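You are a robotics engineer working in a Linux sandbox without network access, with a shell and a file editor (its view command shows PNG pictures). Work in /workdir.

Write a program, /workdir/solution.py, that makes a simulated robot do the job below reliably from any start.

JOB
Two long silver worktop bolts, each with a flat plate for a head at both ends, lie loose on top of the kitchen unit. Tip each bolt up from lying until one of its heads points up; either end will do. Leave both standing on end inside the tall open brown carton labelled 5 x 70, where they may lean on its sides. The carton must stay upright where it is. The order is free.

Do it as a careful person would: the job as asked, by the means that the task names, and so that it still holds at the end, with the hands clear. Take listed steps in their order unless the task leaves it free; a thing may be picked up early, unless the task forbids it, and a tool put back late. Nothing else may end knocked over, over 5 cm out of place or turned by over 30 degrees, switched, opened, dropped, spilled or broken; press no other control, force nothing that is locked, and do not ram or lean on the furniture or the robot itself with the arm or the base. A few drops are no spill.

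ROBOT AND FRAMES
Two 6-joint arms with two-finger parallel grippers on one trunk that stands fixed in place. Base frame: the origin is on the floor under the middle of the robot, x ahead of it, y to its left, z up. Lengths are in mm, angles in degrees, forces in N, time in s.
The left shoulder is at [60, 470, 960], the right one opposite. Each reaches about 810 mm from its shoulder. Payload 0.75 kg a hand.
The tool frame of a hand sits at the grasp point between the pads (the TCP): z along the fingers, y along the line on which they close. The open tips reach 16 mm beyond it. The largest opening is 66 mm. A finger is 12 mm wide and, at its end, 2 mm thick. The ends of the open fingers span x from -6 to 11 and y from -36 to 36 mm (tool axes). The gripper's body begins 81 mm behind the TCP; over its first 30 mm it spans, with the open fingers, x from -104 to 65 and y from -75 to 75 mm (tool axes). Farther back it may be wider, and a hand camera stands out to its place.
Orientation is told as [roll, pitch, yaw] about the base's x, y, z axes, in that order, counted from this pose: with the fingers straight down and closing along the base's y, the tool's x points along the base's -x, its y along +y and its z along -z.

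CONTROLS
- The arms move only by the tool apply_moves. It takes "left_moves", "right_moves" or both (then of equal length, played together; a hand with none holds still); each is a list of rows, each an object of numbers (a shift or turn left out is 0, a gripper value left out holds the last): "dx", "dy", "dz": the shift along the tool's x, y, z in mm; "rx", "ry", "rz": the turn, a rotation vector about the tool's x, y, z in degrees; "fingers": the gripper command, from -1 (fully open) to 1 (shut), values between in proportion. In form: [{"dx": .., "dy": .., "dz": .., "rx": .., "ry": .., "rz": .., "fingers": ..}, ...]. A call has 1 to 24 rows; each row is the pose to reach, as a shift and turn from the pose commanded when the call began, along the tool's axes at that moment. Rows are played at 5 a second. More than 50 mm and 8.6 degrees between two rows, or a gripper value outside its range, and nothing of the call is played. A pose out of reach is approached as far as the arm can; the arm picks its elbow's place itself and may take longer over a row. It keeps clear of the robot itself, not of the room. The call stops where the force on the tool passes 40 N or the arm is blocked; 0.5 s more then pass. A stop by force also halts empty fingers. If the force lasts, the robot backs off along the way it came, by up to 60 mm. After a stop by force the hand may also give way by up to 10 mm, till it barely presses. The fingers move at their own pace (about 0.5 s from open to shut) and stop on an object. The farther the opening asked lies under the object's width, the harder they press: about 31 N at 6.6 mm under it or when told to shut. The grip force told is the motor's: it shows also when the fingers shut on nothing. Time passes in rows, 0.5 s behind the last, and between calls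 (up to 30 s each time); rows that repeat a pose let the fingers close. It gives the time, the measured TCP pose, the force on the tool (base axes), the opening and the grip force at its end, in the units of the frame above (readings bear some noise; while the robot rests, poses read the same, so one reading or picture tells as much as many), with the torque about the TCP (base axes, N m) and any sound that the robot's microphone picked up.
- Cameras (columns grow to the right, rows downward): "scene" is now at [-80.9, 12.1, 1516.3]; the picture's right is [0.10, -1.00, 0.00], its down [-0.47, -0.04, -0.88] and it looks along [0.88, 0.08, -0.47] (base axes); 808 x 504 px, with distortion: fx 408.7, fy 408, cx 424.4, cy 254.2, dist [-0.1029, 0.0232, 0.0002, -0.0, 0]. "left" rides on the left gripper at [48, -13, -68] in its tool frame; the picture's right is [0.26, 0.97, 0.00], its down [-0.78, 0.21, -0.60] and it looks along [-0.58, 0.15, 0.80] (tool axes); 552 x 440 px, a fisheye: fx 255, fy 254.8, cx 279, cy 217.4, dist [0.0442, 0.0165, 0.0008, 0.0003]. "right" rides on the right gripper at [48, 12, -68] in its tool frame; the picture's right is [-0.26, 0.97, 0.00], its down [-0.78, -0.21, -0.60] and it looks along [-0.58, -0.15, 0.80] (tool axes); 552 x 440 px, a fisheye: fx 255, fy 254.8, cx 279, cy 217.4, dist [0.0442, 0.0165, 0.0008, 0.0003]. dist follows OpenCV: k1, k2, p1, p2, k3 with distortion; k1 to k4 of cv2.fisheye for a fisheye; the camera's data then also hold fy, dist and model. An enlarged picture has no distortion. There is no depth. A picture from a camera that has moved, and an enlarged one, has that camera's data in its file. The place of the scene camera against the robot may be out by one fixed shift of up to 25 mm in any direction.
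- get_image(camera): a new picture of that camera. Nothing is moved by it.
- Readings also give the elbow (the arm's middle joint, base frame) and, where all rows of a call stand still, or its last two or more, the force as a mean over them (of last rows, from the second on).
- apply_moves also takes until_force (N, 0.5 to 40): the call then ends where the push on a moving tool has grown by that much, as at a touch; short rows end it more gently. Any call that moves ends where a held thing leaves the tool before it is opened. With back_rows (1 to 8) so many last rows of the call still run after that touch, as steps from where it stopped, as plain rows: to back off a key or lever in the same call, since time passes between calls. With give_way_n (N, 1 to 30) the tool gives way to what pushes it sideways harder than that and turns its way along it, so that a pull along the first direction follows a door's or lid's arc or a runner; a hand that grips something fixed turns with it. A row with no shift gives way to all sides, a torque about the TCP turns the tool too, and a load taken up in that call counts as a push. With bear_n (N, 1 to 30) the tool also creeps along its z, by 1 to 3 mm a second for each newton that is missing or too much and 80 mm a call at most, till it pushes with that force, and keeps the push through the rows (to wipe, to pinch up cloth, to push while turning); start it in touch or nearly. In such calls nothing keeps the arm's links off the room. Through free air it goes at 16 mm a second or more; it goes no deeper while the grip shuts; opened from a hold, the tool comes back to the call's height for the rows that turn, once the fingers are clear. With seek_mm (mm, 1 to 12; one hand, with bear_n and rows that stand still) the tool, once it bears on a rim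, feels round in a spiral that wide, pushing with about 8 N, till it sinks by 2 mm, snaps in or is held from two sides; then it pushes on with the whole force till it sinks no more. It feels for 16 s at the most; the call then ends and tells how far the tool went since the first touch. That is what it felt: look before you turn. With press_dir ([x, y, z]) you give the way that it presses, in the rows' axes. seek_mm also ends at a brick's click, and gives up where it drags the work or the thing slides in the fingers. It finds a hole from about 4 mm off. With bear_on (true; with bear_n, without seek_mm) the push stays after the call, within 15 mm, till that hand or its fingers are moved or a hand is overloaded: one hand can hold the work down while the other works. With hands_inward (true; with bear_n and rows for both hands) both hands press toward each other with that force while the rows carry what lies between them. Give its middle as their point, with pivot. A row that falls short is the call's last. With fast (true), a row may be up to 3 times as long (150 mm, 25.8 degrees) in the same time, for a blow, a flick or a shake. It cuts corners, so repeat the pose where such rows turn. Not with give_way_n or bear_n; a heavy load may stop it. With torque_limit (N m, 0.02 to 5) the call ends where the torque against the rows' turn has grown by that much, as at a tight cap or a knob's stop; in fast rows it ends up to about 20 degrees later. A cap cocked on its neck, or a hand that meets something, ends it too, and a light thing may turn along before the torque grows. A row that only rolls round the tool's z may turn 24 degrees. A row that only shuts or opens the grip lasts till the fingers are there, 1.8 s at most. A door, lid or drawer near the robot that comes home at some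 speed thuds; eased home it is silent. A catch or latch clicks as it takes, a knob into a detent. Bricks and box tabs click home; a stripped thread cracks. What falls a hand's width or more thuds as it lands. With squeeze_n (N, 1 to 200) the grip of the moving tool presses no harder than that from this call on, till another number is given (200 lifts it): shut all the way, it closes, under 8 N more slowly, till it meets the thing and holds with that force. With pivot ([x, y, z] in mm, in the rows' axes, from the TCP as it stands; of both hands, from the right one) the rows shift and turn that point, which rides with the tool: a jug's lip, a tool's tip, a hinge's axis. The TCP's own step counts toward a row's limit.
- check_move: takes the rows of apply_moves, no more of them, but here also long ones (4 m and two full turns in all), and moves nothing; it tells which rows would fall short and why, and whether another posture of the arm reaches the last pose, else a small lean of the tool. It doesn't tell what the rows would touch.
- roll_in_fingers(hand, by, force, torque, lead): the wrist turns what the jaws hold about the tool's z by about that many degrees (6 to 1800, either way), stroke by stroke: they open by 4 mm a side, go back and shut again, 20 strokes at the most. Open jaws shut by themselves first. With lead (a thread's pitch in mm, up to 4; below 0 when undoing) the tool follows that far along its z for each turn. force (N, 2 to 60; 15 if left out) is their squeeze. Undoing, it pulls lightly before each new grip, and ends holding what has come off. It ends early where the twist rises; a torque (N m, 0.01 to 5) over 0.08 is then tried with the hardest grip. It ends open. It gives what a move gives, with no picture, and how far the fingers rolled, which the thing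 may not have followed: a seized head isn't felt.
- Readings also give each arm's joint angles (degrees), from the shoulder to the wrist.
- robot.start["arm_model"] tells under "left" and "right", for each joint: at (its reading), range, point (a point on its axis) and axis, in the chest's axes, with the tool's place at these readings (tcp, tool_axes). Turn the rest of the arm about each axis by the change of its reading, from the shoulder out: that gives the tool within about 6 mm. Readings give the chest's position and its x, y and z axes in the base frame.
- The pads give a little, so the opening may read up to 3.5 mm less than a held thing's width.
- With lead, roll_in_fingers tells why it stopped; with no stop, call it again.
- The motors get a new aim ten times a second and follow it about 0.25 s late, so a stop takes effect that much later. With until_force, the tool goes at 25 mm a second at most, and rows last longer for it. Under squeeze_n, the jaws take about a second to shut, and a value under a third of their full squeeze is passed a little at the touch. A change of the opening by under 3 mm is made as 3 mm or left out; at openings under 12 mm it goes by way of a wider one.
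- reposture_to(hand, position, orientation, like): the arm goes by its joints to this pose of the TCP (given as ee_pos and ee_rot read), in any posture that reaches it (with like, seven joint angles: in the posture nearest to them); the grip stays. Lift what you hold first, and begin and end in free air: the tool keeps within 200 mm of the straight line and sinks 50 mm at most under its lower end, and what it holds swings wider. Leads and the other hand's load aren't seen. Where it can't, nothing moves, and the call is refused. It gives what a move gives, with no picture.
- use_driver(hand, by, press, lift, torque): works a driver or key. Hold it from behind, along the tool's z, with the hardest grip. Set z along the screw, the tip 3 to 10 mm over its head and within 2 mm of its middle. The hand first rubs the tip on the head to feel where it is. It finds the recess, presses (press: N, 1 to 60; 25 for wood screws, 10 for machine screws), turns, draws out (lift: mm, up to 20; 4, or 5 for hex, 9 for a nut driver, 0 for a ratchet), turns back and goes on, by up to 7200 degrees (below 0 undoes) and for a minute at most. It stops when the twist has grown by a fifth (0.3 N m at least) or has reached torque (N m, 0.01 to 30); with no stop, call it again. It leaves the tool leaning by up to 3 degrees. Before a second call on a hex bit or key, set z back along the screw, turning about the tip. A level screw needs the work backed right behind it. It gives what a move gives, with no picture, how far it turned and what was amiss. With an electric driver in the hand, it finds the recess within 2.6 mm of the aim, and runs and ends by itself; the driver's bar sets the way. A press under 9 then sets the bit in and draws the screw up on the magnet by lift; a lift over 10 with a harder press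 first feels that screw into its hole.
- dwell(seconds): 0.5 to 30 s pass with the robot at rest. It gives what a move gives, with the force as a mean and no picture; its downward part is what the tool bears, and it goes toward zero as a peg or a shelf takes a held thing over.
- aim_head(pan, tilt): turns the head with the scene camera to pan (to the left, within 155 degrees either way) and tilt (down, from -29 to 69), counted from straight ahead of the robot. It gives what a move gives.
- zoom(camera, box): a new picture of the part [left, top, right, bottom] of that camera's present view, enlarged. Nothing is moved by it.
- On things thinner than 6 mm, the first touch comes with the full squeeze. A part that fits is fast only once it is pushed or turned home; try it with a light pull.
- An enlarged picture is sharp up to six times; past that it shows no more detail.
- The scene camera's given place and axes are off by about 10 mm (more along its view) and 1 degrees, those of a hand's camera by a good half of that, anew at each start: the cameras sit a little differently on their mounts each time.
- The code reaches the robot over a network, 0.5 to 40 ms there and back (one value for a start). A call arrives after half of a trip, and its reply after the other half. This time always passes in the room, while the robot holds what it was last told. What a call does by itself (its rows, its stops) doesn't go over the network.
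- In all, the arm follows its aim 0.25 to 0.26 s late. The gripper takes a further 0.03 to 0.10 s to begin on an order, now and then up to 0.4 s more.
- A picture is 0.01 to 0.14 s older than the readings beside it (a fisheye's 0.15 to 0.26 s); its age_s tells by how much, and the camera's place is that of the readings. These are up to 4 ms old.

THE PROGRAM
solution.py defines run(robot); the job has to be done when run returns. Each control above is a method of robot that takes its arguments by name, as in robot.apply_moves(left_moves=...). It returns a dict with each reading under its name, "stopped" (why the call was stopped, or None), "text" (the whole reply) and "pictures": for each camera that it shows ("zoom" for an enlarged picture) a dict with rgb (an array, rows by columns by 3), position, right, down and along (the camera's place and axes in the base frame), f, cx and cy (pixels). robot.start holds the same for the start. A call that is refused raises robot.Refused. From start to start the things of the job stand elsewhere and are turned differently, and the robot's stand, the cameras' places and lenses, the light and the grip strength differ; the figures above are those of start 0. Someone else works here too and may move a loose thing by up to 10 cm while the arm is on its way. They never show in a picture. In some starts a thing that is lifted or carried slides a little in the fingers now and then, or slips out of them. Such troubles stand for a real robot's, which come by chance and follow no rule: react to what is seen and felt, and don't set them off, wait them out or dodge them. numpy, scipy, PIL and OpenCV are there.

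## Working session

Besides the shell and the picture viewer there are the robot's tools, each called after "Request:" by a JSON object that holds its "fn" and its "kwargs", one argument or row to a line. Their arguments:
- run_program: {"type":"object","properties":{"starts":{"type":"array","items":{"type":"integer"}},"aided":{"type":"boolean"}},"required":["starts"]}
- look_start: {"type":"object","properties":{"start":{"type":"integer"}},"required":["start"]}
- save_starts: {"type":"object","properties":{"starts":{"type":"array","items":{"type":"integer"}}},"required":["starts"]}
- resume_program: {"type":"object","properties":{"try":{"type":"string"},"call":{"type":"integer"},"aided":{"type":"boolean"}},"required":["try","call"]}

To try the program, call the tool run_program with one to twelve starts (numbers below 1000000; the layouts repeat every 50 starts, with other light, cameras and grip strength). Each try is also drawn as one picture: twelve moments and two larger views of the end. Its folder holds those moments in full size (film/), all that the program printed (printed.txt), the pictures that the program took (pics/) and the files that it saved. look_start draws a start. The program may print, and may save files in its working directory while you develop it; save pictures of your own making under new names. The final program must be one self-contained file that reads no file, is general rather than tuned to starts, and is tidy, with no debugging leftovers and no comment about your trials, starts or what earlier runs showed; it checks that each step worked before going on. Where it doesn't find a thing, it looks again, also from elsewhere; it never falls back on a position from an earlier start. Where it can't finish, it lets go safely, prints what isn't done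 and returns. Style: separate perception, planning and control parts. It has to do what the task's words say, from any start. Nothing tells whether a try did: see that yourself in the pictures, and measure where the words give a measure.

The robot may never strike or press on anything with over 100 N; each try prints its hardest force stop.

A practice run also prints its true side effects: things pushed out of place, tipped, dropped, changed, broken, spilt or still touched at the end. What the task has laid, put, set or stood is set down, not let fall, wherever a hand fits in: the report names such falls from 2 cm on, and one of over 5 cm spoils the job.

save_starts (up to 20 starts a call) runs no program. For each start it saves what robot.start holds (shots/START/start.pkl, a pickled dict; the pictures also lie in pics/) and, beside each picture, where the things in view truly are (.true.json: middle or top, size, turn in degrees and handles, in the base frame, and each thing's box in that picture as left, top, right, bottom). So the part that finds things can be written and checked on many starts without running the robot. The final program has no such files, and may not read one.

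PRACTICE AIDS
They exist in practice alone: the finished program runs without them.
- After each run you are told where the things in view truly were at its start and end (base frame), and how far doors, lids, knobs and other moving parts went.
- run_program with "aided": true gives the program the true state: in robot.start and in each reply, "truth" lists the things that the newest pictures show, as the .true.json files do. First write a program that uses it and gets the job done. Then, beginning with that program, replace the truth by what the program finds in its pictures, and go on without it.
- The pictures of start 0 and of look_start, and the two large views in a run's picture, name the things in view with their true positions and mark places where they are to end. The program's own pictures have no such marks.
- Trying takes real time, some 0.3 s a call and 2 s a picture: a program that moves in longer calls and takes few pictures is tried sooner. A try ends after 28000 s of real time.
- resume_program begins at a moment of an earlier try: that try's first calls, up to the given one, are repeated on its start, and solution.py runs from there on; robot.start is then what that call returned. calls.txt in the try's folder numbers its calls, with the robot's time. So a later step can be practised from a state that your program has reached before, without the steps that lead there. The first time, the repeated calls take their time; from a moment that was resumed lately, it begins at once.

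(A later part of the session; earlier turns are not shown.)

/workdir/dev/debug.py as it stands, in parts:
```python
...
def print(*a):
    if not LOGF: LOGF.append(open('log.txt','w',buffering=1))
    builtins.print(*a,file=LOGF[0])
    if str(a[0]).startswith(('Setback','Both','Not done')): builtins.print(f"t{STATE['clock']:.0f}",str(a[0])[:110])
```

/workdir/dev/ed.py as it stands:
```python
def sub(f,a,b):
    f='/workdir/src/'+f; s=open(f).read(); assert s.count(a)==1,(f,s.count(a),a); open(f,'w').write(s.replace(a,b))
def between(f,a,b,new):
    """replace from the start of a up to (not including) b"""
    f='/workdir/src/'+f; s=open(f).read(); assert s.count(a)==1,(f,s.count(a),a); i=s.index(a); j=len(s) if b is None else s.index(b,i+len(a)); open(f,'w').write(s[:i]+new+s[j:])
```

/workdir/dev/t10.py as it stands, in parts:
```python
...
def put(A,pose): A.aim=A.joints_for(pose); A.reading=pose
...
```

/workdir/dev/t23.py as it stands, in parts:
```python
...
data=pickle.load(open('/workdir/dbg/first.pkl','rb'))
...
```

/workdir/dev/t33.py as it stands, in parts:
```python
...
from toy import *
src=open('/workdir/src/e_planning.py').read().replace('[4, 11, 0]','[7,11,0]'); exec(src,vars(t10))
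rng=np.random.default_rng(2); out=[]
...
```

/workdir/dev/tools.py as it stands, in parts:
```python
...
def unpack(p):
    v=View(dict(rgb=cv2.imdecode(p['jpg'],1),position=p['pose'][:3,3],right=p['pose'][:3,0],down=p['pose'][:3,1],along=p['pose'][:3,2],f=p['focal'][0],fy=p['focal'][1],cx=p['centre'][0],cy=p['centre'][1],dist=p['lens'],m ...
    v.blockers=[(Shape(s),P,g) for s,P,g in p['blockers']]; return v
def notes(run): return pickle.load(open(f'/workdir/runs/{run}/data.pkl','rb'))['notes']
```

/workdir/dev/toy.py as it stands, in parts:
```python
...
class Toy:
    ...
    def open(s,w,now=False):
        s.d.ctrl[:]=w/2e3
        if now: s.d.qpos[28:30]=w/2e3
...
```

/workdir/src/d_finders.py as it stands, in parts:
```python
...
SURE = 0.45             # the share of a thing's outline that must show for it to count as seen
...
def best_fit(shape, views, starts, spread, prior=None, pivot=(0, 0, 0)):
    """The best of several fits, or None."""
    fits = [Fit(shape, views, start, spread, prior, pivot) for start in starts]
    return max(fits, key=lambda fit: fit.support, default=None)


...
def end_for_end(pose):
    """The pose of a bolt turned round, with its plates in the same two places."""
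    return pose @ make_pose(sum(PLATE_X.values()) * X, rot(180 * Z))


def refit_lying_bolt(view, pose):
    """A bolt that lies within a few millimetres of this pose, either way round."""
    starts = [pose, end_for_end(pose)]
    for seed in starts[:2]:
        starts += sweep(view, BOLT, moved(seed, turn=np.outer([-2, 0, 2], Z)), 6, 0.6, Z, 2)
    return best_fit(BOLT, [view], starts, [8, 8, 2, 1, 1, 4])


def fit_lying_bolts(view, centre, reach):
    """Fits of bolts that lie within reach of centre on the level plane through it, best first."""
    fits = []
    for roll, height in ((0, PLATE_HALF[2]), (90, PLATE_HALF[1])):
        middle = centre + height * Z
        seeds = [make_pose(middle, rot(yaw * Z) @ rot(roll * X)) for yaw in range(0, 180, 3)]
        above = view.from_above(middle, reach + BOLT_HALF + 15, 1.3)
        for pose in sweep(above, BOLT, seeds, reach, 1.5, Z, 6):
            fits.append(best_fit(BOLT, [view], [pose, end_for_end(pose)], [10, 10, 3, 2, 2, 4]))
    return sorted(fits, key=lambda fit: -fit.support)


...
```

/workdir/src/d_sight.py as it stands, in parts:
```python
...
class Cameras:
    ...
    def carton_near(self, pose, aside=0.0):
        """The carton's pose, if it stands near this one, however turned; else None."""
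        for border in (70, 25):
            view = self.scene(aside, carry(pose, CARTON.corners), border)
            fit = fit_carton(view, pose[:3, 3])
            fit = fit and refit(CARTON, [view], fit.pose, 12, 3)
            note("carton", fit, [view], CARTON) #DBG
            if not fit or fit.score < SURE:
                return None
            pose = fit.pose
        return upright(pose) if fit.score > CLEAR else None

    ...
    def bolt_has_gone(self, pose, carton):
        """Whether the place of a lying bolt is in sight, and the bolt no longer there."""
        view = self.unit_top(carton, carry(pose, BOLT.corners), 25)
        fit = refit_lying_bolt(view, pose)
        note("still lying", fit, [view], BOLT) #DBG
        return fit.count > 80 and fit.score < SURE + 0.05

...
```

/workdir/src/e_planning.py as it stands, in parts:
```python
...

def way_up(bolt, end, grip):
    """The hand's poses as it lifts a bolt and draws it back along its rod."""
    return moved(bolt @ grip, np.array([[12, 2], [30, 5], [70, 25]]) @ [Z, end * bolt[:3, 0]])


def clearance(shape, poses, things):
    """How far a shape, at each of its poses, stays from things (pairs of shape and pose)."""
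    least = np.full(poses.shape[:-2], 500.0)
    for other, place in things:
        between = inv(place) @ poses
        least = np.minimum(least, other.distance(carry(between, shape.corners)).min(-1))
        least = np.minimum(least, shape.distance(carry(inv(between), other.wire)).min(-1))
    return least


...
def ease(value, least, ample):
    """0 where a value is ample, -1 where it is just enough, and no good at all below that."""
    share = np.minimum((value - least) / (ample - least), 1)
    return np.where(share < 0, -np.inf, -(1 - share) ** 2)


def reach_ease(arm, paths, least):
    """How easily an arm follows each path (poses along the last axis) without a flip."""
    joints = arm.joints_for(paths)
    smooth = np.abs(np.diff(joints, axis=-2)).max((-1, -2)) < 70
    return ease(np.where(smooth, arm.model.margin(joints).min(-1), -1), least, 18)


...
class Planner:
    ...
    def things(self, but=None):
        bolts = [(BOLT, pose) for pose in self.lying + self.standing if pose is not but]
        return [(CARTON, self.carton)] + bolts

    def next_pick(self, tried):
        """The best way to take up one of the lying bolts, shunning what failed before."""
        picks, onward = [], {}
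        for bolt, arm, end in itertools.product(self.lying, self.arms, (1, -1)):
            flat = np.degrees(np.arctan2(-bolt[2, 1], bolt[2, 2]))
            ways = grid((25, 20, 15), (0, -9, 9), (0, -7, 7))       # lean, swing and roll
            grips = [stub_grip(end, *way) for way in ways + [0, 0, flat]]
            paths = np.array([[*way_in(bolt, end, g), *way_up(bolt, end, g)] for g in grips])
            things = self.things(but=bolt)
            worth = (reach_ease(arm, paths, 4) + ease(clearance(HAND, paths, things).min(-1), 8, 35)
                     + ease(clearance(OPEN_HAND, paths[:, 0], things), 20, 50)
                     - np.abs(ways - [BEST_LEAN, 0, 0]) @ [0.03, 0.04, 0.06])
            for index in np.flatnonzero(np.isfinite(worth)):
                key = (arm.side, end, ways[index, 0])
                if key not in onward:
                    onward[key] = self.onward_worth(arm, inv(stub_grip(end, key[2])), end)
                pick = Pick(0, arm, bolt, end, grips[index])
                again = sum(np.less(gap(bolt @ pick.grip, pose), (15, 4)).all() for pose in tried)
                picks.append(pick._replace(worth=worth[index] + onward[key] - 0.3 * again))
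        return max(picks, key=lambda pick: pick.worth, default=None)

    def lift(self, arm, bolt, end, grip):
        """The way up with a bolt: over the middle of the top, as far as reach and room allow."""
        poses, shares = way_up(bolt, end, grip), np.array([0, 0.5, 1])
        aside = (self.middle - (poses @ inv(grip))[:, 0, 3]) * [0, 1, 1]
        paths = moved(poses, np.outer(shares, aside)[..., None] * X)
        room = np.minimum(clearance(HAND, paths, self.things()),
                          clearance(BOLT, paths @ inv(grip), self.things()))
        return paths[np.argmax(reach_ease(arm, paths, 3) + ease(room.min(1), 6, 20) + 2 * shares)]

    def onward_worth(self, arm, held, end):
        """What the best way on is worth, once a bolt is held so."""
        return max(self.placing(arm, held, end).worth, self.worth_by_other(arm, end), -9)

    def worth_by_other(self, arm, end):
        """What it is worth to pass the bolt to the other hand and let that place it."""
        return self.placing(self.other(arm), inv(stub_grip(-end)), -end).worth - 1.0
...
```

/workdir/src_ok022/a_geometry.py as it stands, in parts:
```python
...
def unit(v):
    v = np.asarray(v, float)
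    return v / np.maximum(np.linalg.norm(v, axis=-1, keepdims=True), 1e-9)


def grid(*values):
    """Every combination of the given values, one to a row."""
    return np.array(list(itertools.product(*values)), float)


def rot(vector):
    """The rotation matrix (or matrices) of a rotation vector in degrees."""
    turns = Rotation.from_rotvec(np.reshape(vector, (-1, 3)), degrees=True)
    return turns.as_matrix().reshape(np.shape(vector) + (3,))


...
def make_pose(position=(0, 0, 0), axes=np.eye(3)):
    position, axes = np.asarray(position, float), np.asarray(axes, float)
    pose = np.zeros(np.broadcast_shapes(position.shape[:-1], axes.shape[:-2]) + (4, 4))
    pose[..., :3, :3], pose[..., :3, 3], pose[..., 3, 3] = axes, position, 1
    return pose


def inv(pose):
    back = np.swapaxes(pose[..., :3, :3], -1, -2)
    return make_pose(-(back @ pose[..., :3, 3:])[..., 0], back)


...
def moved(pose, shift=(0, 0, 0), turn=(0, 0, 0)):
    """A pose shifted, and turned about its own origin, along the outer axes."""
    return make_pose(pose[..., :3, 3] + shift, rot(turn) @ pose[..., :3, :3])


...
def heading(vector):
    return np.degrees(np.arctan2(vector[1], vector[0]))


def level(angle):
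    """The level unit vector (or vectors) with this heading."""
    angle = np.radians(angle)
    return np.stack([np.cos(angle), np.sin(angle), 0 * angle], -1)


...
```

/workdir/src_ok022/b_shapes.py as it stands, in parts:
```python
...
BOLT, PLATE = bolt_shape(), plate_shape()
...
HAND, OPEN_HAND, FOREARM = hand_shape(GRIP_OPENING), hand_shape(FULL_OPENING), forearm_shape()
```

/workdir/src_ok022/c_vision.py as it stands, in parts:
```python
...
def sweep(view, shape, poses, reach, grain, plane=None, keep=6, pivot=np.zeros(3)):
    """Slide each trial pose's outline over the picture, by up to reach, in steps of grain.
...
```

```bash
cd /workdir/dev && cat > t50.py <<'EOF'
from tools import *
import os
rng=np.random.default_rng(0)
def loose(view,pose,tilts=(0,),sp=(8,8,2,1,1,4)):
    starts=[pose,end_for_end(pose)]
    for seed in starts[:2]:
        turns=np.array([t*seed[:3,:3]@np.array([0,0,0.])+t*unit(np.cross(Z,seed[:3,0]))+y*Z for t in tilts for y in (-2,0,2)])
        starts+=sweep(view,BOLT,moved(seed,turn=turns),6,0.6,Z,2)
    return best_fit(BOLT,[view],starts,sp)
runs=['024_start112']+sorted(os.path.basename(d) for d in glob.glob('/workdir/runs/024_*') if not d.endswith('112'))[:6]
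for run in runs:
    N=notes(run)
    for k,x in enumerate(N):
        if x['tag'] in('lying','still lying') and (run!='024_start112' or 43<=k<=83):
            v=unpack(x['views'][-1]); P=x['pose']
            roll=90*round(np.degrees(np.arctan2(P[2,1],P[2,2]))/90); P=make_pose(P[:3,3],rot(heading(P[:3,0])*Z)@rot(roll*X))
            out=[]
            for pose in (P,moved(P,22*level(rng.uniform(0,360)))):
                for kw in ({},dict(sp=(8,8,2,4,4,4)),dict(tilts=(-4,0,4),sp=(8,8,2,3,3,4))):
                    f=loose(v,pose,**kw); out.append(f"{f.score:.2f}/{f.support:3.0f}/{np.degrees(np.arcsin(f.pose[2,0])):4.1f}")
                out.append('|')
            print(run[-3:],k,x['tag'][:5],f"{x['score']:.2f}",*out,flush=True)
EOF
timeout 500 python t50.py
```

```text
112 43 lying 0.67 0.67/ 74/-0.5 0.68/ 75/-0.6 0.68/ 75/-0.6 | 0.17/-21/-0.2 0.18/-20/-0.4 0.20/-16/-3.9 |
112 45 still 0.64 0.64/ 67/-0.5 0.64/ 68/-0.7 0.64/ 68/-0.7 | 0.20/-15/ 0.3 0.21/-14/ 0.9 0.22/-14/ 4.1 |
112 50 lying 0.49 0.50/ 40/-0.9 0.56/ 52/-3.2 0.66/ 72/-3.6 | 0.27/ -4/ 0.8 0.27/ -2/ 1.4 0.25/ -7/ 4.4 |
112 51 lying 0.31 0.31/  5/ 0.3 0.33/  9/ 0.8 0.32/  7/-0.9 | 0.28/ -2/-0.1 0.28/ -1/-0.2 0.28/ -1/-0.2 |
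112 53 lying 0.51 0.54/ 30/-0.7 0.56/ 32/-1.3 0.56/ 32/-2.6 | 0.21/-13/-0.1 0.21/-13/-0.7 0.22/-12/-0.6 |
112 54 lying 0.28 0.28/ -1/-0.7 0.34/ 12/-2.1 0.28/ -1/ 1.1 | 0.18/-21/ 0.3 0.19/-18/ 1.4 0.20/-17/ 1.2 |
112 55 lying 0.34 0.33/  9/-0.3 0.33/ 10/-0.3 0.33/  9/-0.3 | 0.14/-27/-0.2 0.13/-30/-0.6 0.18/-20/ 4.7 |
112 56 lying 0.28 0.28/ -1/ 0.0 0.28/  0/-0.7 0.27/ -1/ 3.9 | 0.12/-16/ 0.1 0.13/-16/ 0.6 0.14/-12/ 4.3 |
112 58 lying 0.58 0.58/ 57/-0.9 0.60/ 62/-1.6 0.59/ 61/-1.6 | 0.29/  0/-0.3 0.31/  5/-0.5 0.30/  3/-0.4 |
112 60 still 0.45 0.46/ 33/-0.8 0.56/ 52/-3.1 0.65/ 71/-3.8 | 0.22/-12/ 0.4 0.23/-10/ 1.4 0.23/-10/ 1.3 |
112 62 lying 0.48 0.50/ 41/-0.8 0.66/ 71/-3.4 0.66/ 72/-3.5 | 0.23/-10/ 0.2 0.23/-11/ 1.1 0.23/-10/ 0.7 |
112 63 lying 0.48 0.50/ 40/-0.8 0.57/ 54/-3.0 0.66/ 73/-3.6 | 0.21/-14/ 0.0 0.20/-16/ 0.4 0.23/-11/-4.6 |
112 64 lying 0.32 0.32/  6/ 0.5 0.34/ 10/ 0.7 0.33/  9/ 0.7 | 0.24/ -9/-0.1 0.26/ -5/-0.7 0.26/ -5/-0.7 |
112 66 lying 0.55 0.52/ 28/-0.7 0.56/ 32/-1.4 0.55/ 31/-1.3 | 0.32/  6/ 0.1 0.34/  8/ 0.4 0.35/  9/ 3.8 |
112 67 lying 0.29 0.29/  0/ 0.6 0.34/ 11/-2.3 0.34/ 10/-2.1 | 0.24/ -8/-0.0 0.24/ -8/ 0.6 0.19/-17/ 3.4 |
112 68 lying 0.31 0.33/ 10/-0.3 0.34/ 10/-0.5 0.33/ 10/-0.4 | 0.17/-22/-0.2 0.17/-22/-0.5 0.18/-19/-3.5 |
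112 69 lying 0.29 0.29/  2/-0.3 0.33/  7/-0.4 0.35/ 10/ 4.6 | 0.13/-12/ 0.0 0.13/-12/ 0.2 0.15/-11/-5.0 |
112 71 lying 0.70 0.58/ 57/-1.0 0.62/ 68/-1.9 0.71/ 84/-2.6 | 0.29/  0/-0.0 0.30/  3/-0.1 0.30/  2/-0.1 |
112 73 still 0.47 0.50/ 40/-0.7 0.57/ 53/-3.1 0.65/ 70/-3.8 | 0.22/-12/ 0.0 0.23/-11/ 0.1 0.21/-15/ 0.1 |
112 75 lying 0.48 0.50/ 40/-0.7 0.63/ 65/-3.4 0.66/ 72/-3.7 | 0.19/-19/-0.0 0.18/-20/-0.1 0.20/-16/ 4.5 |
112 76 lying 0.48 0.50/ 39/-0.8 0.56/ 52/-3.0 0.66/ 72/-3.8 | 0.25/ -6/ 0.5 0.26/ -5/ 1.1 0.25/ -7/ 4.6 |
112 78 lying 0.52 0.50/ 27/-0.3 0.53/ 29/-1.2 0.53/ 29/-1.2 | 0.20/ -9/ 0.1 0.23/ -5/ 0.7 0.23/ -5/-4.4 |
112 79 lying 0.28 0.28/ -0/ 0.1 0.28/ -1/ 0.3 0.28/ -1/ 0.2 | 0.22/-13/ 0.2 0.22/-12/ 0.5 0.25/ -7/ 4.5 |
112 80 lying 0.34 0.34/ 11/-0.2 0.34/ 11/-0.3 0.34/ 11/-0.3 | 0.14/-28/ 0.1 0.14/-28/ 0.6 0.19/-20/ 4.8 |
112 81 lying 0.28 0.27/ -1/ 0.5 0.31/  4/-0.5 0.34/  9/ 4.4 | 0.20/-12/-0.2 0.21/-12/-0.6 0.19/-14/ 3.2 |
112 83 lying 0.70 0.58/ 57/-1.3 0.61/ 64/-1.7 0.63/ 70/-2.3 | 0.21/-15/ 0.0 0.21/-14/ 0.1 0.21/-14/ 0.0 |
100 2 lying 0.73 0.70/ 76/-2.0 0.74/ 87/-2.3 0.74/ 87/-2.3 | 0.20/-16/-0.6 0.21/-15/-0.8 0.24/ -9/-2.4 |
100 3 lying 0.72 0.71/ 81/ 1.5 0.72/ 83/ 1.7 0.72/ 83/ 1.7 | 0.22/-12/-0.2 0.23/-10/-1.3 0.27/ -4/-2.4 |
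100 5 still 0.73 0.74/ 84/-2.0 0.74/ 86/-2.2 0.74/ 87/-2.1 | 0.28/ -1/-0.1 0.27/ -2/-0.3 0.29/  2/ 5.0 |
100 8 lying 0.18 0.20/-17/ 0.2 0.20/-16/ 0.2 0.25/ -7/ 3.9 | 0.24/ -8/ 0.2 0.25/ -7/ 0.6 0.25/ -5/ 3.2 |
100 9 lying 0.71 0.71/ 80/ 1.4 0.71/ 83/ 1.7 0.71/ 82/ 1.6 | 0.23/-11/-0.1 0.23/-11/-0.2 0.23/-11/-0.2 |
100 10 lying 0.73 0.64/ 65/-1.9 0.74/ 87/-2.5 0.75/ 87/-2.5 | 0.11/-31/ 0.1 0.11/-31/ 0.2 0.13/-26/ 5.0 |
100 12 still 0.53 0.50/ 40/-1.0 0.66/ 71/-2.2 0.71/ 80/-2.4 | 0.19/-18/ 0.2 0.18/-18/ 0.1 0.20/-15/-4.5 |
100 18 lying 0.68 0.67/ 75/ 0.7 0.71/ 83/ 1.6 0.71/ 83/ 1.6 | 0.21/-13/-0.2 0.22/-12/-0.7 0.22/-12/-0.7 |
100 19 lying 0.66 0.51/ 41/-1.0 0.68/ 75/-2.5 0.68/ 75/-2.5 | 0.16/-23/-0.7 0.17/-22/-0.8 0.16/-21/-4.3 |
100 21 still 0.51 0.51/ 44/-0.7 0.56/ 51/-1.5 0.66/ 73/-2.5 | 0.16/-22/-0.2 0.17/-21/-0.4 0.17/-21/-0.4 |
100 47 lying 0.70 0.71/ 80/ 1.5 0.71/ 82/ 1.7 0.71/ 82/ 1.7 | 0.29/  0/ 0.3 0.28/ -0/-1.2 0.28/ -0/ 0.8 |
100 49 still 0.72 0.72/ 83/ 1.5 0.72/ 84/ 1.7 0.73/ 84/ 1.7 | 0.28/ -1/ 0.1 0.30/  3/-1.0 0.29/  1/-0.9 |
106 2 lying 0.68 0.70/ 82/ 0.3 0.71/ 84/ 0.4 0.71/ 84/ 0.4 | 0.31/  5/-0.4 0.34/ 10/ 1.3 0.30/  4/-4.5 |
106 3 lying 0.74 0.74/ 86/-1.0 0.74/ 87/-1.1 0.74/ 87/-1.1 | 0.23/-10/-0.0 0.23/-10/-0.3 0.21/-14/-3.8 |
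106 5 still 0.67 0.67/ 70/ 0.3 0.68/ 72/ 0.4 0.68/ 72/ 0.4 | 0.31/  4/ 0.1 0.31/  4/ 0.1 0.29/  2/-4.5 |
106 12 lying 0.72 0.72/ 83/-0.9 0.72/ 84/-1.0 0.72/ 84/-1.0 | 0.23/-10/ 0.3 0.22/-13/-0.1 0.25/ -6/-4.8 |
106 13 lying 0.67 0.69/ 78/ 0.6 0.69/ 78/ 0.8 0.69/ 78/ 0.7 | 0.27/ -4/-0.1 0.28/ -2/ 0.3 0.27/ -3/-0.5 |
106 15 still 0.70 0.70/ 81/ 0.6 0.70/ 81/ 0.8 0.71/ 81/ 0.8 | 0.23/-11/-0.0 0.23/-11/ 0.0 0.24/ -8/ 3.4 |
106 46 lying 0.73 0.73/ 85/-0.9 0.73/ 86/-1.0 0.73/ 86/-1.0 | 0.22/-12/ 0.6 0.23/-10/ 1.2 0.19/-18/ 3.4 |
106 48 still 0.73 0.73/ 86/-0.9 0.73/ 86/-1.0 0.73/ 86/-1.0 | 0.20/-15/-0.4 0.22/-13/-0.9 0.22/-12/-3.8 |
107 2 lying 0.74 0.74/ 86/ 0.4 0.74/ 87/ 0.4 0.74/ 86/ 0.4 | 0.35/ 12/-0.2 0.37/ 18/-0.3 0.33/  9/ 4.5 |
107 3 lying 0.62 0.63/ 65/ 0.2 0.63/ 66/ 0.4 0.63/ 66/ 0.4 | 0.14/-28/-0.2 0.14/-27/-0.2 0.15/-25/ 3.6 |
107 5 still 0.62 0.62/ 64/ 0.2 0.63/ 65/ 0.3 0.63/ 65/ 0.3 | 0.13/-29/-0.2 0.13/-29/-0.4 0.15/-24/ 2.8 |
107 14 lying 0.74 0.74/ 86/ 0.4 0.75/ 89/ 0.5 0.74/ 87/ 0.4 | 0.24/ -8/-0.1 0.24/ -8/-0.6 0.26/ -5/ 4.0 |
107 15 lying 0.69 0.69/ 77/ 0.4 0.69/ 77/ 0.4 0.69/ 77/ 0.4 | 0.19/-18/-0.0 0.19/-17/ 0.7 0.17/-22/ 0.3 |
107 17 still 0.68 0.69/ 76/ 0.3 0.68/ 75/ 0.4 0.68/ 75/ 0.4 | 0.18/-19/ 0.0 0.18/-19/ 0.1 0.19/-17/-3.7 |
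107 24 lying 0.75 0.75/ 87/ 0.4 0.74/ 87/ 0.4 0.75/ 88/ 0.5 | 0.24/-10/ 0.1 0.22/-13/ 0.1 0.23/-11/ 4.4 |
107 25 lying 0.71 0.71/ 80/ 0.4 0.71/ 80/ 0.4 0.71/ 80/ 0.4 | 0.17/-22/-0.1 0.18/-18/-0.0 0.17/-20/-3.4 |
107 27 still 0.74 0.74/ 87/ 0.4 0.75/ 87/ 0.5 0.75/ 87/ 0.5 | 0.31/  5/ 0.1 0.33/  8/-1.3 0.29/  0/ 3.9 |
107 55 lying 0.69 0.69/ 78/ 0.3 0.70/ 78/ 0.4 0.70/ 78/ 0.4 | 0.18/-19/-0.3 0.20/-17/-0.6 0.20/-17/-0.6 |
107 57 still 0.68 0.68/ 75/ 0.3 0.68/ 75/ 0.4 0.68/ 75/ 0.4 | 0.23/-10/-0.2 0.24/ -9/ 0.4 0.25/ -6/-3.6 |
113 2 lying 0.75 0.74/ 83/ 0.6 0.75/ 86/ 0.6 0.74/ 84/ 0.6 | 0.32/  6/ 0.2 0.34/ 11/ 0.6 0.33/  9/ 4.0 |
113 3 lying 0.66 0.66/ 72/-0.2 0.66/ 72/-0.2 0.66/ 72/-0.2 | 0.26/ -5/ 0.3 0.27/ -3/ 0.5 0.27/ -3/ 0.4 |
113 5 still 0.73 0.73/ 81/ 0.6 0.74/ 83/ 0.6 0.74/ 83/ 0.6 | 0.30/  3/ 0.4 0.30/  3/ 0.5 0.30/  3/ 4.1 |
113 31 lying 0.65 0.65/ 70/-0.3 0.66/ 71/-0.3 0.65/ 71/-0.3 | 0.22/-12/ 0.0 0.24/ -8/ 0.6 0.23/ -9/ 0.5 |
113 33 still 0.65 0.65/ 69/-0.3 0.65/ 70/-0.3 0.65/ 70/-0.3 | 0.24/ -8/-0.2 0.24/ -7/-0.5 0.24/ -7/-0.5 |
114 2 lying 0.78 0.78/ 92/ 0.8 0.78/ 92/ 0.8 0.78/ 92/ 0.8 | 0.33/  9/ 0.2 0.35/ 13/ 0.7 0.38/ 18/ 4.0 |
114 3 lying 0.74 0.74/ 86/ 0.0 0.75/ 88/ 0.1 0.75/ 88/ 0.1 | 0.21/-14/ 0.0 0.21/-14/-0.8 0.21/-15/ 0.3 |
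114 5 still 0.74 0.74/ 85/ 0.8 0.74/ 86/ 0.8 0.75/ 86/ 0.8 | 0.20/-16/ 0.4 0.21/-15/-0.4 0.25/ -6/-4.0 |
114 31 lying 0.73 0.73/ 85/ 0.0 0.74/ 86/ 0.1 0.73/ 85/-0.0 | 0.27/ -2/-0.1 0.29/  1/-0.7 0.29/  0/-0.6 |
114 33 still 0.74 0.74/ 86/ 0.0 0.74/ 86/-0.0 0.74/ 86/-0.0 | 0.30/  2/ 0.3 0.30/  2/ 0.3 0.26/ -4/-3.7 |
114 36 lying 0.16 0.16/-23/-0.2 0.17/-22/ 0.2 0.17/-20/-3.4 | 0.20/-15/-0.1 0.21/-13/-0.2 0.28/ -2/ 3.9 |
114 37 lying 0.36 0.36/ 14/-0.3 0.37/ 16/-0.5 0.38/ 18/-0.4 | 0.22/-12/ 0.0 0.21/-13/-0.5 0.23/-10/ 3.8 |
114 38 lying 0.36 0.38/ 18/-0.1 0.38/ 18/-0.4 0.38/ 18/-0.3 | 0.26/ -5/-0.2 0.26/ -6/-0.1 0.26/ -6/-0.2 |
114 39 lying 0.29 0.30/  2/-0.1 0.30/  4/ 0.1 0.30/  3/-0.1 | 0.26/ -5/-0.1 0.26/ -5/ 0.1 0.26/ -5/ 0.1 |
114 40 lying 0.30 0.32/  6/-0.2 0.30/  4/-0.3 0.33/  8/-4.7 | 0.25/ -6/-0.1 0.25/ -6/-0.1 0.29/  1/-3.5 |
114 41 lying 0.72 0.72/ 83/ 0.0 0.72/ 84/ 0.0 0.72/ 84/ 0.0 | 0.35/ 13/-0.0 0.35/ 13/ 0.0 0.34/ 10/-0.5 |
114 43 still 0.72 0.72/ 84/-0.0 0.72/ 84/-0.0 0.72/ 84/-0.0 | 0.23/-11/ 0.2 0.23/-10/ 0.2 0.23/-10/ 0.2 |
115 2 lying 0.72 0.72/ 81/ 0.3 0.72/ 81/ 0.3 0.72/ 81/ 0.3 | 0.15/-27/ 0.1 0.14/-27/ 0.1 0.18/-21/ 2.8 |
115 3 lying 0.73 0.73/ 85/ 0.5 0.73/ 85/ 0.5 0.73/ 85/ 0.5 | 0.21/-15/ 0.4 0.20/-15/ 0.3 0.22/-12/ 3.9 |
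115 5 still 0.72 0.72/ 83/ 0.4 0.72/ 83/ 0.5 0.72/ 83/ 0.5 | 0.21/-13/ 0.2 0.22/-12/ 1.0 0.21/-13/-4.4 |
115 33 lying 0.72 0.72/ 81/ 0.3 0.72/ 82/ 0.3 0.72/ 82/ 0.3 | 0.16/-23/-0.2 0.17/-22/-0.3 0.16/-22/-0.3 |
115 35 still 0.72 0.72/ 80/ 0.3 0.72/ 81/ 0.3 0.72/ 81/ 0.3 | 0.17/-20/-0.3 0.17/-21/-0.2 0.17/-20/-0.4 |
```

```bash
cd /workdir/dev && cat ed.py && PYTHONPATH=. python - <<'EOF'
from ed import *
between('d_finders.py','def refit_lying_bolt','def fit_lying_bolts','''def refit_lying_bolt(view, pose):
    """A bolt that lies within a few millimetres of this pose, either way round.

    It may dip a little, as when one of its plates hangs over an edge.
    """
    starts = [pose, end_for_end(pose)]
    turns = grid((-4, 0, 4), (-2, 0, 2)) @ [unit(np.cross(Z, pose[:3, 0])), Z]
    for seed in starts[:2]:
        starts += sweep(view, BOLT, moved(seed, turn=turns), 6, 0.6, Z, 3)
    return best_fit(BOLT, [view], starts, [8, 8, 2, 3, 3, 4])


''')
sub('d_sight.py','fit.score < SURE + 0.05','fit.score < SURE')
between('e_planning.py','def way_up','def clearance','''def way_up(bolt, grip):
    """The hand's poses as it lifts a bolt."""
    return moved(bolt @ grip, np.outer([12, 30, 70], Z))


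''')
sub('e_planning.py','*way_up(bolt, end, g)]','*way_up(bolt, g)]')
between('e_planning.py','    def lift(','    def onward_worth','''    def lift(self, arm, bolt, end, grip):
        """The way up with a bolt: over the middle of the top, as far as reach and room allow.

        It is drawn back along its rod only where the carton is too near.
        """
        aside = np.outer([0, 1, 1], (self.middle - bolt[0, 3]) * X)
        back = np.outer([0.1, 0.2, 1], end * bolt[:3, 0])
        ways = grid((0, 0.5, 1), (0, 12, 25))
        paths = moved(way_up(bolt, grip), np.tensordot(ways, [aside, back], 1))
        room = np.minimum(clearance(HAND, paths, self.things()),
                          clearance(BOLT, paths @ inv(grip), self.things()))
        worth = reach_ease(arm, paths, 3) + ease(room.min(1), 6, 20) + ease(room[:, -1], 6, 40)
        return paths[np.argmax(worth + ways @ [2, -0.005])]

''')
EOF
grep -n "way_up\|lift(" *.py ../src/*.py | grep -v "^t3"; sed -n 1,60p t10.py
```

```text
def sub(f,a,b):
    f='/workdir/src/'+f; s=open(f).read(); assert s.count(a)==1,(f,s.count(a),a); open(f,'w').write(s.replace(a,b))
def between(f,a,b,new):
    """replace from the start of a up to (not including) b"""
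    f='/workdir/src/'+f; s=open(f).read(); assert s.count(a)==1,(f,s.count(a),a); i=s.index(a); j=len(s) if b is None else s.index(b,i+len(a)); open(f,'w').write(s[:i]+new+s[j:])
t10.py:26:            o+=str(goto(P,A,way_in(k.bolt,end,k.grip)[0])); put(A,way_up(k.bolt,end,k.grip)[-1]); P.lying=[b for b in P.lying if b is not k.bolt]
../src/e_planning.py:53:def way_up(bolt, grip):
../src/e_planning.py:127:            paths = np.array([[*way_in(bolt, end, g), *way_up(bolt, g)] for g in grips])
../src/e_planning.py:141:    def lift(self, arm, bolt, end, grip):
../src/e_planning.py:149:        paths = moved(way_up(bolt, grip), np.tensordot(ways, [aside, back], 1))
../src/h_job.py:166:        arm.glide(*planner.lift(arm, bolt, end, grip), step=10)
from tools import *
class R: pass
import os; ALL=os.environ.get('ALL')
def setup(s):
    st=pickle.load(open(f'../shots/{s}/start.pkl','rb')); r=R(); r.start=st
    tj=json.load(open(glob.glob(f'../shots/{s}/pics/*scene.true.json')[0])); tj=tj if isinstance(tj,list) else tj['things']
    arms=[Arm(r,'left'),Arm(r,'right')]; P=Planner(arms)
    P.carton=true_carton([t for t in tj if 'box' in t['name']][0]); P.lying=[true_bolt(t) for t in tj if 'bolt' in t['name']]
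    pan=heading(P.carton[:3,3]-[-87,0,0]); P.head_eyes=np.array([-206.,0,1499])+119*level(pan+np.array([0,-40,40])); P.lenses=Cameras(r,arms).lenses
    return arms,P
def goto(P,A,pose,held=None):
    q=A.joints_for(pose); a0=A.aim; st=P.route(A,q,held); A.aim=q; A.reading=pose
    d=st[0]-(.8*a0+.2*q); return '~' if np.abs(d).max()>1 else ''
def put(A,pose): A.aim=A.joints_for(pose); A.reading=pose
def lean_in(P,b,end):
    L=inv(P.carton)@b; foot=L[:3,3]-75*end*L[:3,0]; foot[2]=1.5; up=end*L[:3,0]; half=np.abs(L[:3,:3])@PLATE_HALF
    top=np.r_[np.sign(up[:2])*(CARTON_HALF-CARD-half[:2]),135]; new=unit(top-foot); R=rot(np.degrees(np.cross(up,new)))
    return P.carton@make_pose(foot+75*new,R@L[:3,:3])
def sim(arms,P):
    out=[]
    while P.lying:
        t0=time.time(); k=P.next_pick([]); t1=time.time()
        if k is None: out.append('NO PICK'); break
        A=k.arm; end=k.end; o=f'{A.side[0]}{end:+d} {k.worth:.2f} ({t1-t0:.1f}s)'
        try:
            o+=str(goto(P,A,way_in(k.bolt,end,k.grip)[0])); put(A,way_up(k.bolt,end,k.grip)[-1]); P.lying=[b for b in P.lying if b is not k.bolt]
            lean=np.degrees(np.arcsin(abs(k.grip[0,2]))); held=inv(stub_grip(end,5*round(lean/5)))
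            pl=P.placing(A,held,end); ow=P.worth_by_other(A,end); o+=f' lean{lean:.0f} own {pl.worth:.2f} oth {ow:.2f}'
            if pl.worth<ow:
                t0=time.time(); h=P.handover(A,held,end); o+=f' HAND {h.worth:.2f} {(h.bolt[:3,3]-[P.carton[0,3],0,945]).round().tolist()} roll{np.degrees(np.arccos(h.bolt[2,2])):.0f} ({time.time()-t0:.1f}s)'
                o+=str(goto(P,A,h.bolt@inv(held),held)); B=P.other(A); o+=str(goto(P,B,way_in(h.bolt,-end,h.grip)[0])); put(B,h.bolt@h.grip)
                put(A,way_off(h.bolt,end,inv(held))); o+=str(goto(P,A,A.model.pose(A.home)))
                A,held,end=B,inv(h.grip),-end; pl=P.placing(A,held,end)
            if pl.worth==-np.inf: out.append(o+' NO PLACE'); break
            L=inv(P.carton)@pl.bolt; foot=L[:3,3]-75*end*L[:3,0]
            o+=f' foot{foot.round().astype(int).tolist()} slant{angle_between(end*(pl.above@held)[:3,0],Z):.0f} room{P.room_to_walls(pl.inside@held).min():.0f}/{P.room_to_standing(np.linspace(np.vstack([[pl.above],pl.inside,pl.down[:-1]])@held,np.vstack([pl.inside,pl.down])@held,7)).min():.0f}'
            o+=str(goto(P,A,pl.beside,held))+f' side{pl.side:.0f} sight{pl.sight:.2f}'
            if pl.sight<.4 or ALL:
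                B=P.other(A); t0=time.time(); w,pose=P.watch_post(B,P.lenses[B],held,pl); o+=f' WATCH {w:.2f} {(pose[:3,3]-P.carton[:3,3]).round()} ({time.time()-t0:.1f}s)'
                if w>-np.inf: o+=str(goto(P,B,pose)); goto(P,B,B.model.pose(B.home))
            put(A,pl.away[-1]); P.standing.append(lean_in(P,pl.bolt,end)); o+=str(goto(P,A,A.model.pose(A.home)))
        except Setback as e: out.append(o+' '+str(e)); break
        out.append(o)
    return out
if __name__=='__main__':
    for s in map(int,sys.argv[1:]):
        arms,P=setup(s); print(s,P.carton[:2,3].round(),round(heading(P.carton[:3,0]))); 
        for o in sim(arms,P): print('    ',o,flush=True)
```

```bash
cd /workdir/dev && PYTHONPATH=. python - <<'EOF'
from ed import *
sub('e_planning.py','''        worth = reach_ease(arm, paths, 3) + ease(room.min(1), 6, 20) + ease(room[:, -1], 6, 40)
        return paths[np.argmax(worth + ways @ [2, -0.005])]
''','''        least = min(6, room[0].min() - 1)
        worth = ease(room.min(1), least, 20) + ease(room[:, -1], least, 40) + ways @ [2, -0.005]
        return paths[np.argmax(worth + reach_ease(arm, paths, 3))]
''')
s=open('t10.py').read()
s=s.replace("put(A,way_up(k.bolt,end,k.grip)[-1]); P.lying=[b for b in P.lying if b is not k.bolt]","P.lying=[b for b in P.lying if b is not k.bolt]; up=P.lift(A,k.bolt,end,k.grip)[-1]; put(A,up); o+=f' lift{(up-k.bolt@k.grip)[:2,3].round()} r{clearance(BOLT,up@inv(k.grip),P.things()):.0f}'")
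s=s.replace("    return arms,P\ndef goto","    P.middle=np.mean([p[0,3] for _,p in P.things()])\n    return arms,P\ndef goto")
open('t10.py','w').write(s)
EOF
cat > t51.py <<'EOF'
# support of false lying candidates with the new refit
from tools import *
import os
for d in sorted(glob.glob('/workdir/runs/0[12]*_start*')):
    run=os.path.basename(d)
    if run<'013' or not os.path.exists(d+'/log.txt') or not os.path.exists(d+'/data.pkl'): continue
    ks=[int(l.split()[0][1:]) for l in open(d+'/log.txt') if l.startswith('#') and l.split()[3]=='lying' and 0.36<float(l.split()[4])<0.6]
    if not ks or run=='024_start112': continue
    N=notes(run)
    for k in ks:
        x=N[k]; v=unpack(x['views'][-1]); f=refit_lying_bolt(v,x['pose'])
        th=x['truth'] or []; bs=[t for t in th if 'bolt' in t['name']]
        dist=min([np.linalg.norm(np.array(t['centre'][:2])-f.pose[:2,3]) for t in bs] or [-1])
        print(run,k,f"{x['score']:.2f} -> {f.score:.2f} n{f.count} sup {f.support:.0f} dist {dist:.0f}",flush=True)
EOF
(timeout 550 python t10.py $(seq 0 29) > /tmp/t10.txt 2>&1 &) ; timeout 550 python t51.py
```

```text
013_start13 44 0.43 -> 0.44 n96 sup 18 dist 108
013_start8 32 0.53 -> 0.53 n95 sup 27 dist 86
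013_start8 34 0.57 -> 0.57 n94 sup 31 dist 86
013_start8 42 0.51 -> 0.52 n106 sup 29 dist 94
013_start8 44 0.51 -> 0.53 n96 sup 28 dist 91
013_start8 50 0.52 -> 0.54 n105 sup 31 dist 94
013_start8 52 0.50 -> 0.52 n106 sup 29 dist 94
013_start8 56 0.51 -> 0.54 n105 sup 30 dist 94
013_start8 58 0.53 -> 0.54 n96 sup 28 dist 91
013_start8 61 0.52 -> 0.54 n105 sup 30 dist 93
013_start8 63 0.51 -> 0.54 n104 sup 31 dist 93
013_start8 66 0.50 -> 0.53 n106 sup 29 dist 94
013_start8 68 0.53 -> 0.54 n105 sup 30 dist 94
013_start8 71 0.52 -> 0.53 n105 sup 30 dist 93
013_start8 73 0.51 -> 0.54 n104 sup 31 dist 93
013_start8 76 0.52 -> 0.55 n104 sup 31 dist 94
013_start8 79 0.52 -> 0.53 n105 sup 30 dist 93
013_start8 81 0.52 -> 0.55 n104 sup 31 dist 93
013_start8 84 0.53 -> 0.54 n93 sup 27 dist 82
013_start8 86 0.57 -> 0.56 n94 sup 30 dist 86
014_start11 135 0.38 -> 0.40 n187 sup 21 dist 208
014_start11 140 0.41 -> 0.42 n182 sup 25 dist 234
014_start8 10 0.44 -> 0.44 n97 sup 18 dist 112
014_start8 46 0.54 -> 0.52 n108 sup 29 dist 50
014_start8 47 0.44 -> 0.44 n97 sup 18 dist 46
017_start28 12 0.50 -> 0.53 n96 sup 27 dist 114
017_start28 81 0.50 -> 0.52 n108 sup 29 dist 97
017_start28 82 0.47 -> 0.48 n96 sup 22 dist 94
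017_start28 83 0.41 -> 0.41 n180 sup 25 dist 167
017_start28 84 0.38 -> 0.40 n169 sup 21 dist 107
017_start28 86 0.37 -> 0.50 n113 sup 27 dist 102
017_start28 91 0.52 -> 0.54 n95 sup 28 dist 101
017_start28 92 0.41 -> 0.46 n101 sup 21 dist 96
017_start28 100 0.47 -> 0.49 n157 sup 34 dist 102
017_start28 101 0.40 -> 0.43 n178 sup 27 dist 105
017_start28 102 0.46 -> 0.46 n113 sup 23 dist 164
017_start28 111 0.52 -> 0.53 n111 sup 31 dist 97
017_start28 112 0.48 -> 0.48 n96 sup 22 dist 94
017_start28 113 0.40 -> 0.40 n180 sup 21 dist 168
017_start28 117 0.37 -> 0.38 n177 sup 18 dist 402
017_start28 123 0.40 -> 0.42 n112 sup 18 dist 100
017_start28 124 0.51 -> 0.53 n94 sup 27 dist 97
017_start28 126 0.39 -> 0.40 n179 sup 22 dist 147
017_start28 133 0.51 -> 0.51 n133 sup 33 dist 100
017_start28 134 0.42 -> 0.43 n175 sup 27 dist 106
017_start28 135 0.43 -> 0.44 n113 sup 20 dist 163
017_start28 136 0.38 -> 0.38 n182 sup 19 dist 359
017_start28 140 0.50 -> 0.51 n109 sup 28 dist 97
017_start28 141 0.39 -> 0.41 n156 sup 21 dist 113
017_start28 142 0.42 -> 0.48 n97 sup 22 dist 92
017_start28 143 0.38 -> 0.39 n179 sup 21 dist 164
017_start28 144 0.41 -> 0.41 n179 sup 24 dist 141
017_start28 146 0.38 -> 0.39 n177 sup 19 dist 402
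017_start28 149 0.51 -> 0.52 n96 sup 27 dist 101
017_start28 150 0.40 -> 0.42 n113 sup 18 dist 101
017_start28 152 0.40 -> 0.41 n56 sup 10 dist 97
017_start28 155 0.37 -> 0.38 n178 sup 18 dist 369
017_start28 157 0.51 -> 0.51 n133 sup 34 dist 100
017_start28 158 0.42 -> 0.42 n174 sup 26 dist 106
017_start28 159 0.47 -> 0.48 n113 sup 25 dist 164
017_start28 160 0.37 -> 0.36 n182 sup 14 dist 359
017_start74 67 0.37 -> 0.39 n180 sup 19 dist 166
018_start53 37 0.50 -> 0.51 n96 sup 26 dist 80
022_start60 10 0.40 -> 0.42 n182 sup 25 dist 162
022_start67 18 0.37 -> 0.42 n113 sup 17 dist 60
023_start100 23 0.55 -> 0.56 n180 sup 52 dist 20
023_start100 66 0.43 -> 0.60 n179 sup 58 dist 38
023_start100 79 0.55 -> 0.57 n182 sup 55 dist 45
023_start100 133 0.39 -> 0.44 n55 sup 12 dist 81
023_start110 10 0.40 -> 0.40 n181 sup 23 dist 169
024_start118 42 0.37 -> 0.38 n175 sup 17 dist 206
024_start118 52 0.37 -> 0.37 n175 sup 16 dist 206
```

```bash
sleep 200; cut -c1-130 /tmp/t10.txt
```

```text
mount 0.56 [ 1.6 -3.7 -0.3]
mount 0.67 [ 4.   1.3 -5.3]
0 [490.  13.] 133
     l-1 -0.45 (2.1s) lift[-11.  24.] r36 lean25 own -0.09 oth -inf foot[-14, 5, 2] slant9 room12/500~ side120 sight0.80
     r-1 -1.24 (11.4s) lift[22.  0.] r87 lean25 own -inf oth -1.24 HAND -0.81 [0.0, -50.0, 270.0] roll76 (0.3s)~ foot[15, 1, 3] sl
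mount 0.7 [ 1.3 -0.7 -0.1]
mount 0.73 [-4.3 -6.   4.4]
1 [ 394. -149.] -75
     r+1 -0.06 (2.8s) lift[-9.  0.] r72 lean25 own -0.06 oth -1.38 foot[9, 5, 3] slant0 room13/500~ side240 sight0.87
     l+1 -0.47 (13.1s) lift[13.  0.] r58 lean25 own -0.47 oth -1.19 foot[-19, 0, 3] slant17 room9/5 side100 sight0.87
mount 0.71 [-3.3  2.8  3.1]
mount 0.72 [-2.8  4.9  4.3]
2 [ 371. -193.] -65
     r-1 -0.06 (2.3s) lift[-17.   0.] r38 lean25 own -0.06 oth -1.45 foot[8, 3, 3] slant0 room14/500~ side240 sight0.87~
     l+1 -1.30 (11.6s) lift[15.  0.] r73 lean25 own -1.62 oth -1.30 HAND -0.23 [0.0, 50.0, 90.0] roll52 (0.2s)~ foot[-21, -6, 1] s
mount 0.72 [-0.7  0.6  0.6]
mount 0.7 [-3.4 -4.1  8.8]
3 [374.  52.] 159
     l-1 -0.06 (2.0s) lift[13. 10.] r32 lean25 own -0.06 oth -inf foot[8, 1, 3] slant0 room16/500 side90 sight0.87
     r-1 -2.07 (10.8s) lift[-4.  0.] r81 lean25 own -inf oth -1.66 HAND -0.64 [-45.0, -100.0, 90.0] roll52 (0.2s)~ foot[-16, 10, 7
mount 0.77 [ 2.4  0.2 -0.4]
mount 0.73 [-1.3  9.8 -2.3]
4 [430. -33.] -69
     r-1 -0.06 (2.4s) lift[  6. -12.] r34 lean25 own -0.06 oth -1.34 foot[9, 5, 3] slant0 room12/500~ side250 sight0.87
     l+1 -0.32 (10.8s) lift[21.  0.] r69 lean25 own -0.32 oth -1.33 foot[-20, -1, 3] slant0 room10/7 side110 sight0.87
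mount 0.74 [ 4.3 -0.5 -1.4]
mount 0.73 [4.8 3.  5.8]
5 [ 435. -134.] -127
     r-1 -0.16 (2.3s) lift[-12.   0.] r57 lean25 own -0.16 oth -1.38 foot[-12, 5, 3] slant0 room12/500~ side210 sight0.60~
     l-1 -0.99 (11.3s) lift[9. 0.] r79 lean20 own -0.84 oth -1.35 foot[12, 0, 11] slant17 room7/5 side100 sight0.87
mount 0.67 [ 2.7 -4.1 -0.9]
mount 0.7 [ 8.   7.2 -1.4]
6 [400. -70.] 115
     l-1 -0.15 (1.8s) lift[27.  0.] r32 lean25 own -0.15 oth -1.41 foot[-13, 5, 3] slant9 room12/500~ side100 sight0.80
     r-1 -1.17 (8.6s) lift[8. 0.] r37 lean25 own -1.82 oth -1.17 HAND -0.30 [0.0, 150.0, 90.0] roll52 (0.2s)~~ foot[16, 1, 1] slan
mount 0.59 [-3.7  1.   4.1]
mount 0.7 [-0.1 -4.   2.8]
7 [478.  -1.] 87
     r-1 -0.24 (1.8s) lift[18.  0.] r57 lean25 own -0.24 oth -1.33 foot[-16, 4, 3] slant17 room13/500 side270 sight0.73
     l+1 -0.36 (7.8s) lift[-18.   0.] r47 lean25 own -0.36 oth -1.55 foot[19, 0, 3] slant17 room13/16~ side90 sight0.73
mount 0.67 [-4.4 -1.   3.6]
mount 0.73 [-2.1 -0.7  2.5]
8 [412.  22.] -90
     l+1 -0.07 (3.5s) lift[-15.   0.] r42 lean25 own -0.07 oth -1.10 foot[15, 5, 1] slant0 room13/500~ side100 sight0.87
     r+1 -0.21 (19.1s) lift[-2.  0.] r83 lean25 own -0.21 oth -1.08 foot[-15, 1, 2] slant9 room10/7~ side250 sight0.87~
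mount 0.69 [ 3.7 -0.7 -1.5]
mount 0.79 [-5.5  2.6  8.6]
9 [ 440. -104.] -111
     r+1 -0.16 (2.2s) lift[9. 0.] r54 lean25 own -0.16 oth -1.24 foot[-9, 5, 3] slant0 room12/500~ side210 sight0.60~
     l+1 -1.26 (11.4s) lift[-2.  0.] r81 lean25 own -0.90 oth -1.17 foot[7, 1, 9] slant17 room7/3~ side100 sight0.87
mount 0.71 [-2.1  4.   2.5]
mount 0.72 [-0.3  1.8  5.1]
10 [385.   8.] 44
     r+1 -0.06 (2.7s) lift[12.  0.] r52 lean25 own -0.06 oth -inf foot[11, 5, 3] slant0 room12/500~ side250 sight0.87
     l-1 -1.12 (8.4s) lift[-6.  0.] r54 lean25 own -inf oth -1.12 HAND -0.60 [-45.0, -150.0, 90.0] roll52 (0.2s)~~ foot[-13, 1, 2]
mount 0.69 [ 4.7 -6.3 -1.4]
mount 0.65 [-3.5  4.8 -4.9]
11 [ 393. -229.] 143
     r+1 -1.39 (1.8s) lift[ 12. -12.] r41 lean25 own -1.39 oth -inf foot[15, 4, 3] slant9 room13/500~ side150 sight0.00 WATCH -0.7
     l+1 -3.50 (7.5s) lift[-10.   0.] r61 lean15 own -2.18 oth -4.11 foot[8, 1, 7] slant24 room8/-3~ side130 sight0.60
mount 0.69 [-5.2  5.3  7.5]
mount 0.7 [  8.1  -0.6 -12.6]
12 [434.  39.] 34
     r+1 -0.15 (1.9s) lift[-8.  0.] r88 lean25 own -0.15 oth -inf foot[10, 5, 3] slant9 room10/500 side250 sight0.87
     l+1 -1.20 (8.3s) lift[11.  0.] r37 lean25 own -inf oth -1.20 HAND -0.53 [-45.0, -150.0, 90.0] roll52 (0.2s)~~ foot[-13, 1, 2]
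```

```bash
cd /workdir && grep -n -B12 -A6 "did not get hold" runs/024_start118/log.txt | cut -c1-150; grep -n -B8 -A14 "count fell short" runs/024_start107/log.txt | cut -c1-150; grep -c "farther in" runs/024_*/log.txt; grep -h "watch post" runs/024_*/log.txt
```

```text
107-held [ 0.7  0.2  0.5 -0.3 -5.8  0.6]
108-deliver right -inf -1.51
109-#62 c197 t295 in hand 0.55 n159 [-0.1 -0.8  0.9  7.7  0.1  1.6]
110-held [ 0.8 -2.1  1.3  7.4 -5.9 -0.9]
111-#63 c200 t301 before hand 0.73 n352 [  3.9  23.4  11.2 -14.4   4.7  -2.4]
112-#64 c203 t305 before hand 0.69 n187 [ 8.1 11.9  3.4 -1.8  1.7  0.1]
113-#65 c209 t311 before hand 0.72 n180 [ 3.8 10.7  0.8 -1.2  0.9 -0.6]
114-#66 c215 t318 before hand 0.77 n159 [ 3.5 11.1 -1.7 -0.1  0.8  0.1]
115-pinch miss: out, up, aside [-0.1 -7.5 -5.2] 
116-#67 c221 t324 before hand 0.61 n163 [-1.1 -6.7 -4.4  0.8  1.2 -2.5]
117-#68 c227 t330 before hand 0.66 n181 [ 1.4 -0.3  6.2  0.5  1.  -0.2]
118-pinch miss: out, up, aside [ 2.7  9.4 -1.7] 
119:Setback: the fingers did not get hold of the stub.
120-#69 c230 t335 carton again 0.85 n181 [-0.   0.   0.   0.4 -0.5 -0. ]
121-deliver right -inf -1.39
122-#70 c233 t343 in hand 0.63 n163 [-0.1 -1.5 -0.4  9.9  0.   1.9]
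123-held [ 0.4 -2.1 -0.   9.6 -5.8 -1.3]
124-#71 c236 t350 before hand 0.67 n336 [  4.3   6.5 -18.9 -12.9  -2.2  -2.1]
125-#72 c239 t354 before hand 0.67 n193 [ 1.6  6.1 -1.9 -1.   1.9  0.7]
86-   foot miss [ 0.9 -1.7  0.1]
87-   foot miss [ 0.9 -1.7  0.1]
88-   foot miss [ 0.9 -1.7  0.1]
89-lookout left -1.36
90-#50 c165 t206 peek 0.70 n147 [-5.4 -2.8  3.3  0.1  0.5  1.3]
91-#51 c166 t206 standing 0.54 n66 
92-    support 21 foot 7.9
93-    support by silver 311
94:Setback: DEBUG count fell short
95-lookout right -1.38
96-#52 c170 t222 peek 0.72 n161 [ 1.2  6.   2.  -1.9  1.   1. ]
97-#53 c171 t222 standing 0.78 n96 
98-    support 54 foot -0.7
99-   vs truth: centre [ 0.3  0.1 -0. ] tilt 80.5 97
100-#54 c174 t231 carton again 0.84 n103 [-0.1  0.  -0.   0.6 -0.4  0. ]
101-#55 c176 t232 lying 0.69 n179 
102-pick right -1 -0.53 [0. 5. 0.]
103-#56 c179 t245 before hand 0.63 n352 [ 3.3  2.2  0.2 -1.4  2.6  0.6]
104-#57 c181 t248 still lying 0.68 n179 
105-#58 c184 t251 before hand 0.60 n178 [ 0.7  0.6  2.   0.2 -1.3  0.5]
106-#59 c188 t254 before hand 0.59 n170 [ 0.6  0.9 -0.6 -0.2  0.9  0.7]
107-#60 c192 t258 before hand 0.61 n168 [-0.4  0.2  0.   0.1 -0.7  0.3]
108-pinch miss: out, up, aside [ 1.4 -0.7  2.2] 
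runs/024_start100/log.txt:0
runs/024_start106/log.txt:0
runs/024_start107/log.txt:0
runs/024_start112/log.txt:0
runs/024_start113/log.txt:0
runs/024_start114/log.txt:0
runs/024_start115/log.txt:0
runs/024_start116/log.txt:0
runs/024_start117/log.txt:0
runs/024_start118/log.txt:0
runs/024_start119/log.txt:0
runs/024_start120/log.txt:0
```

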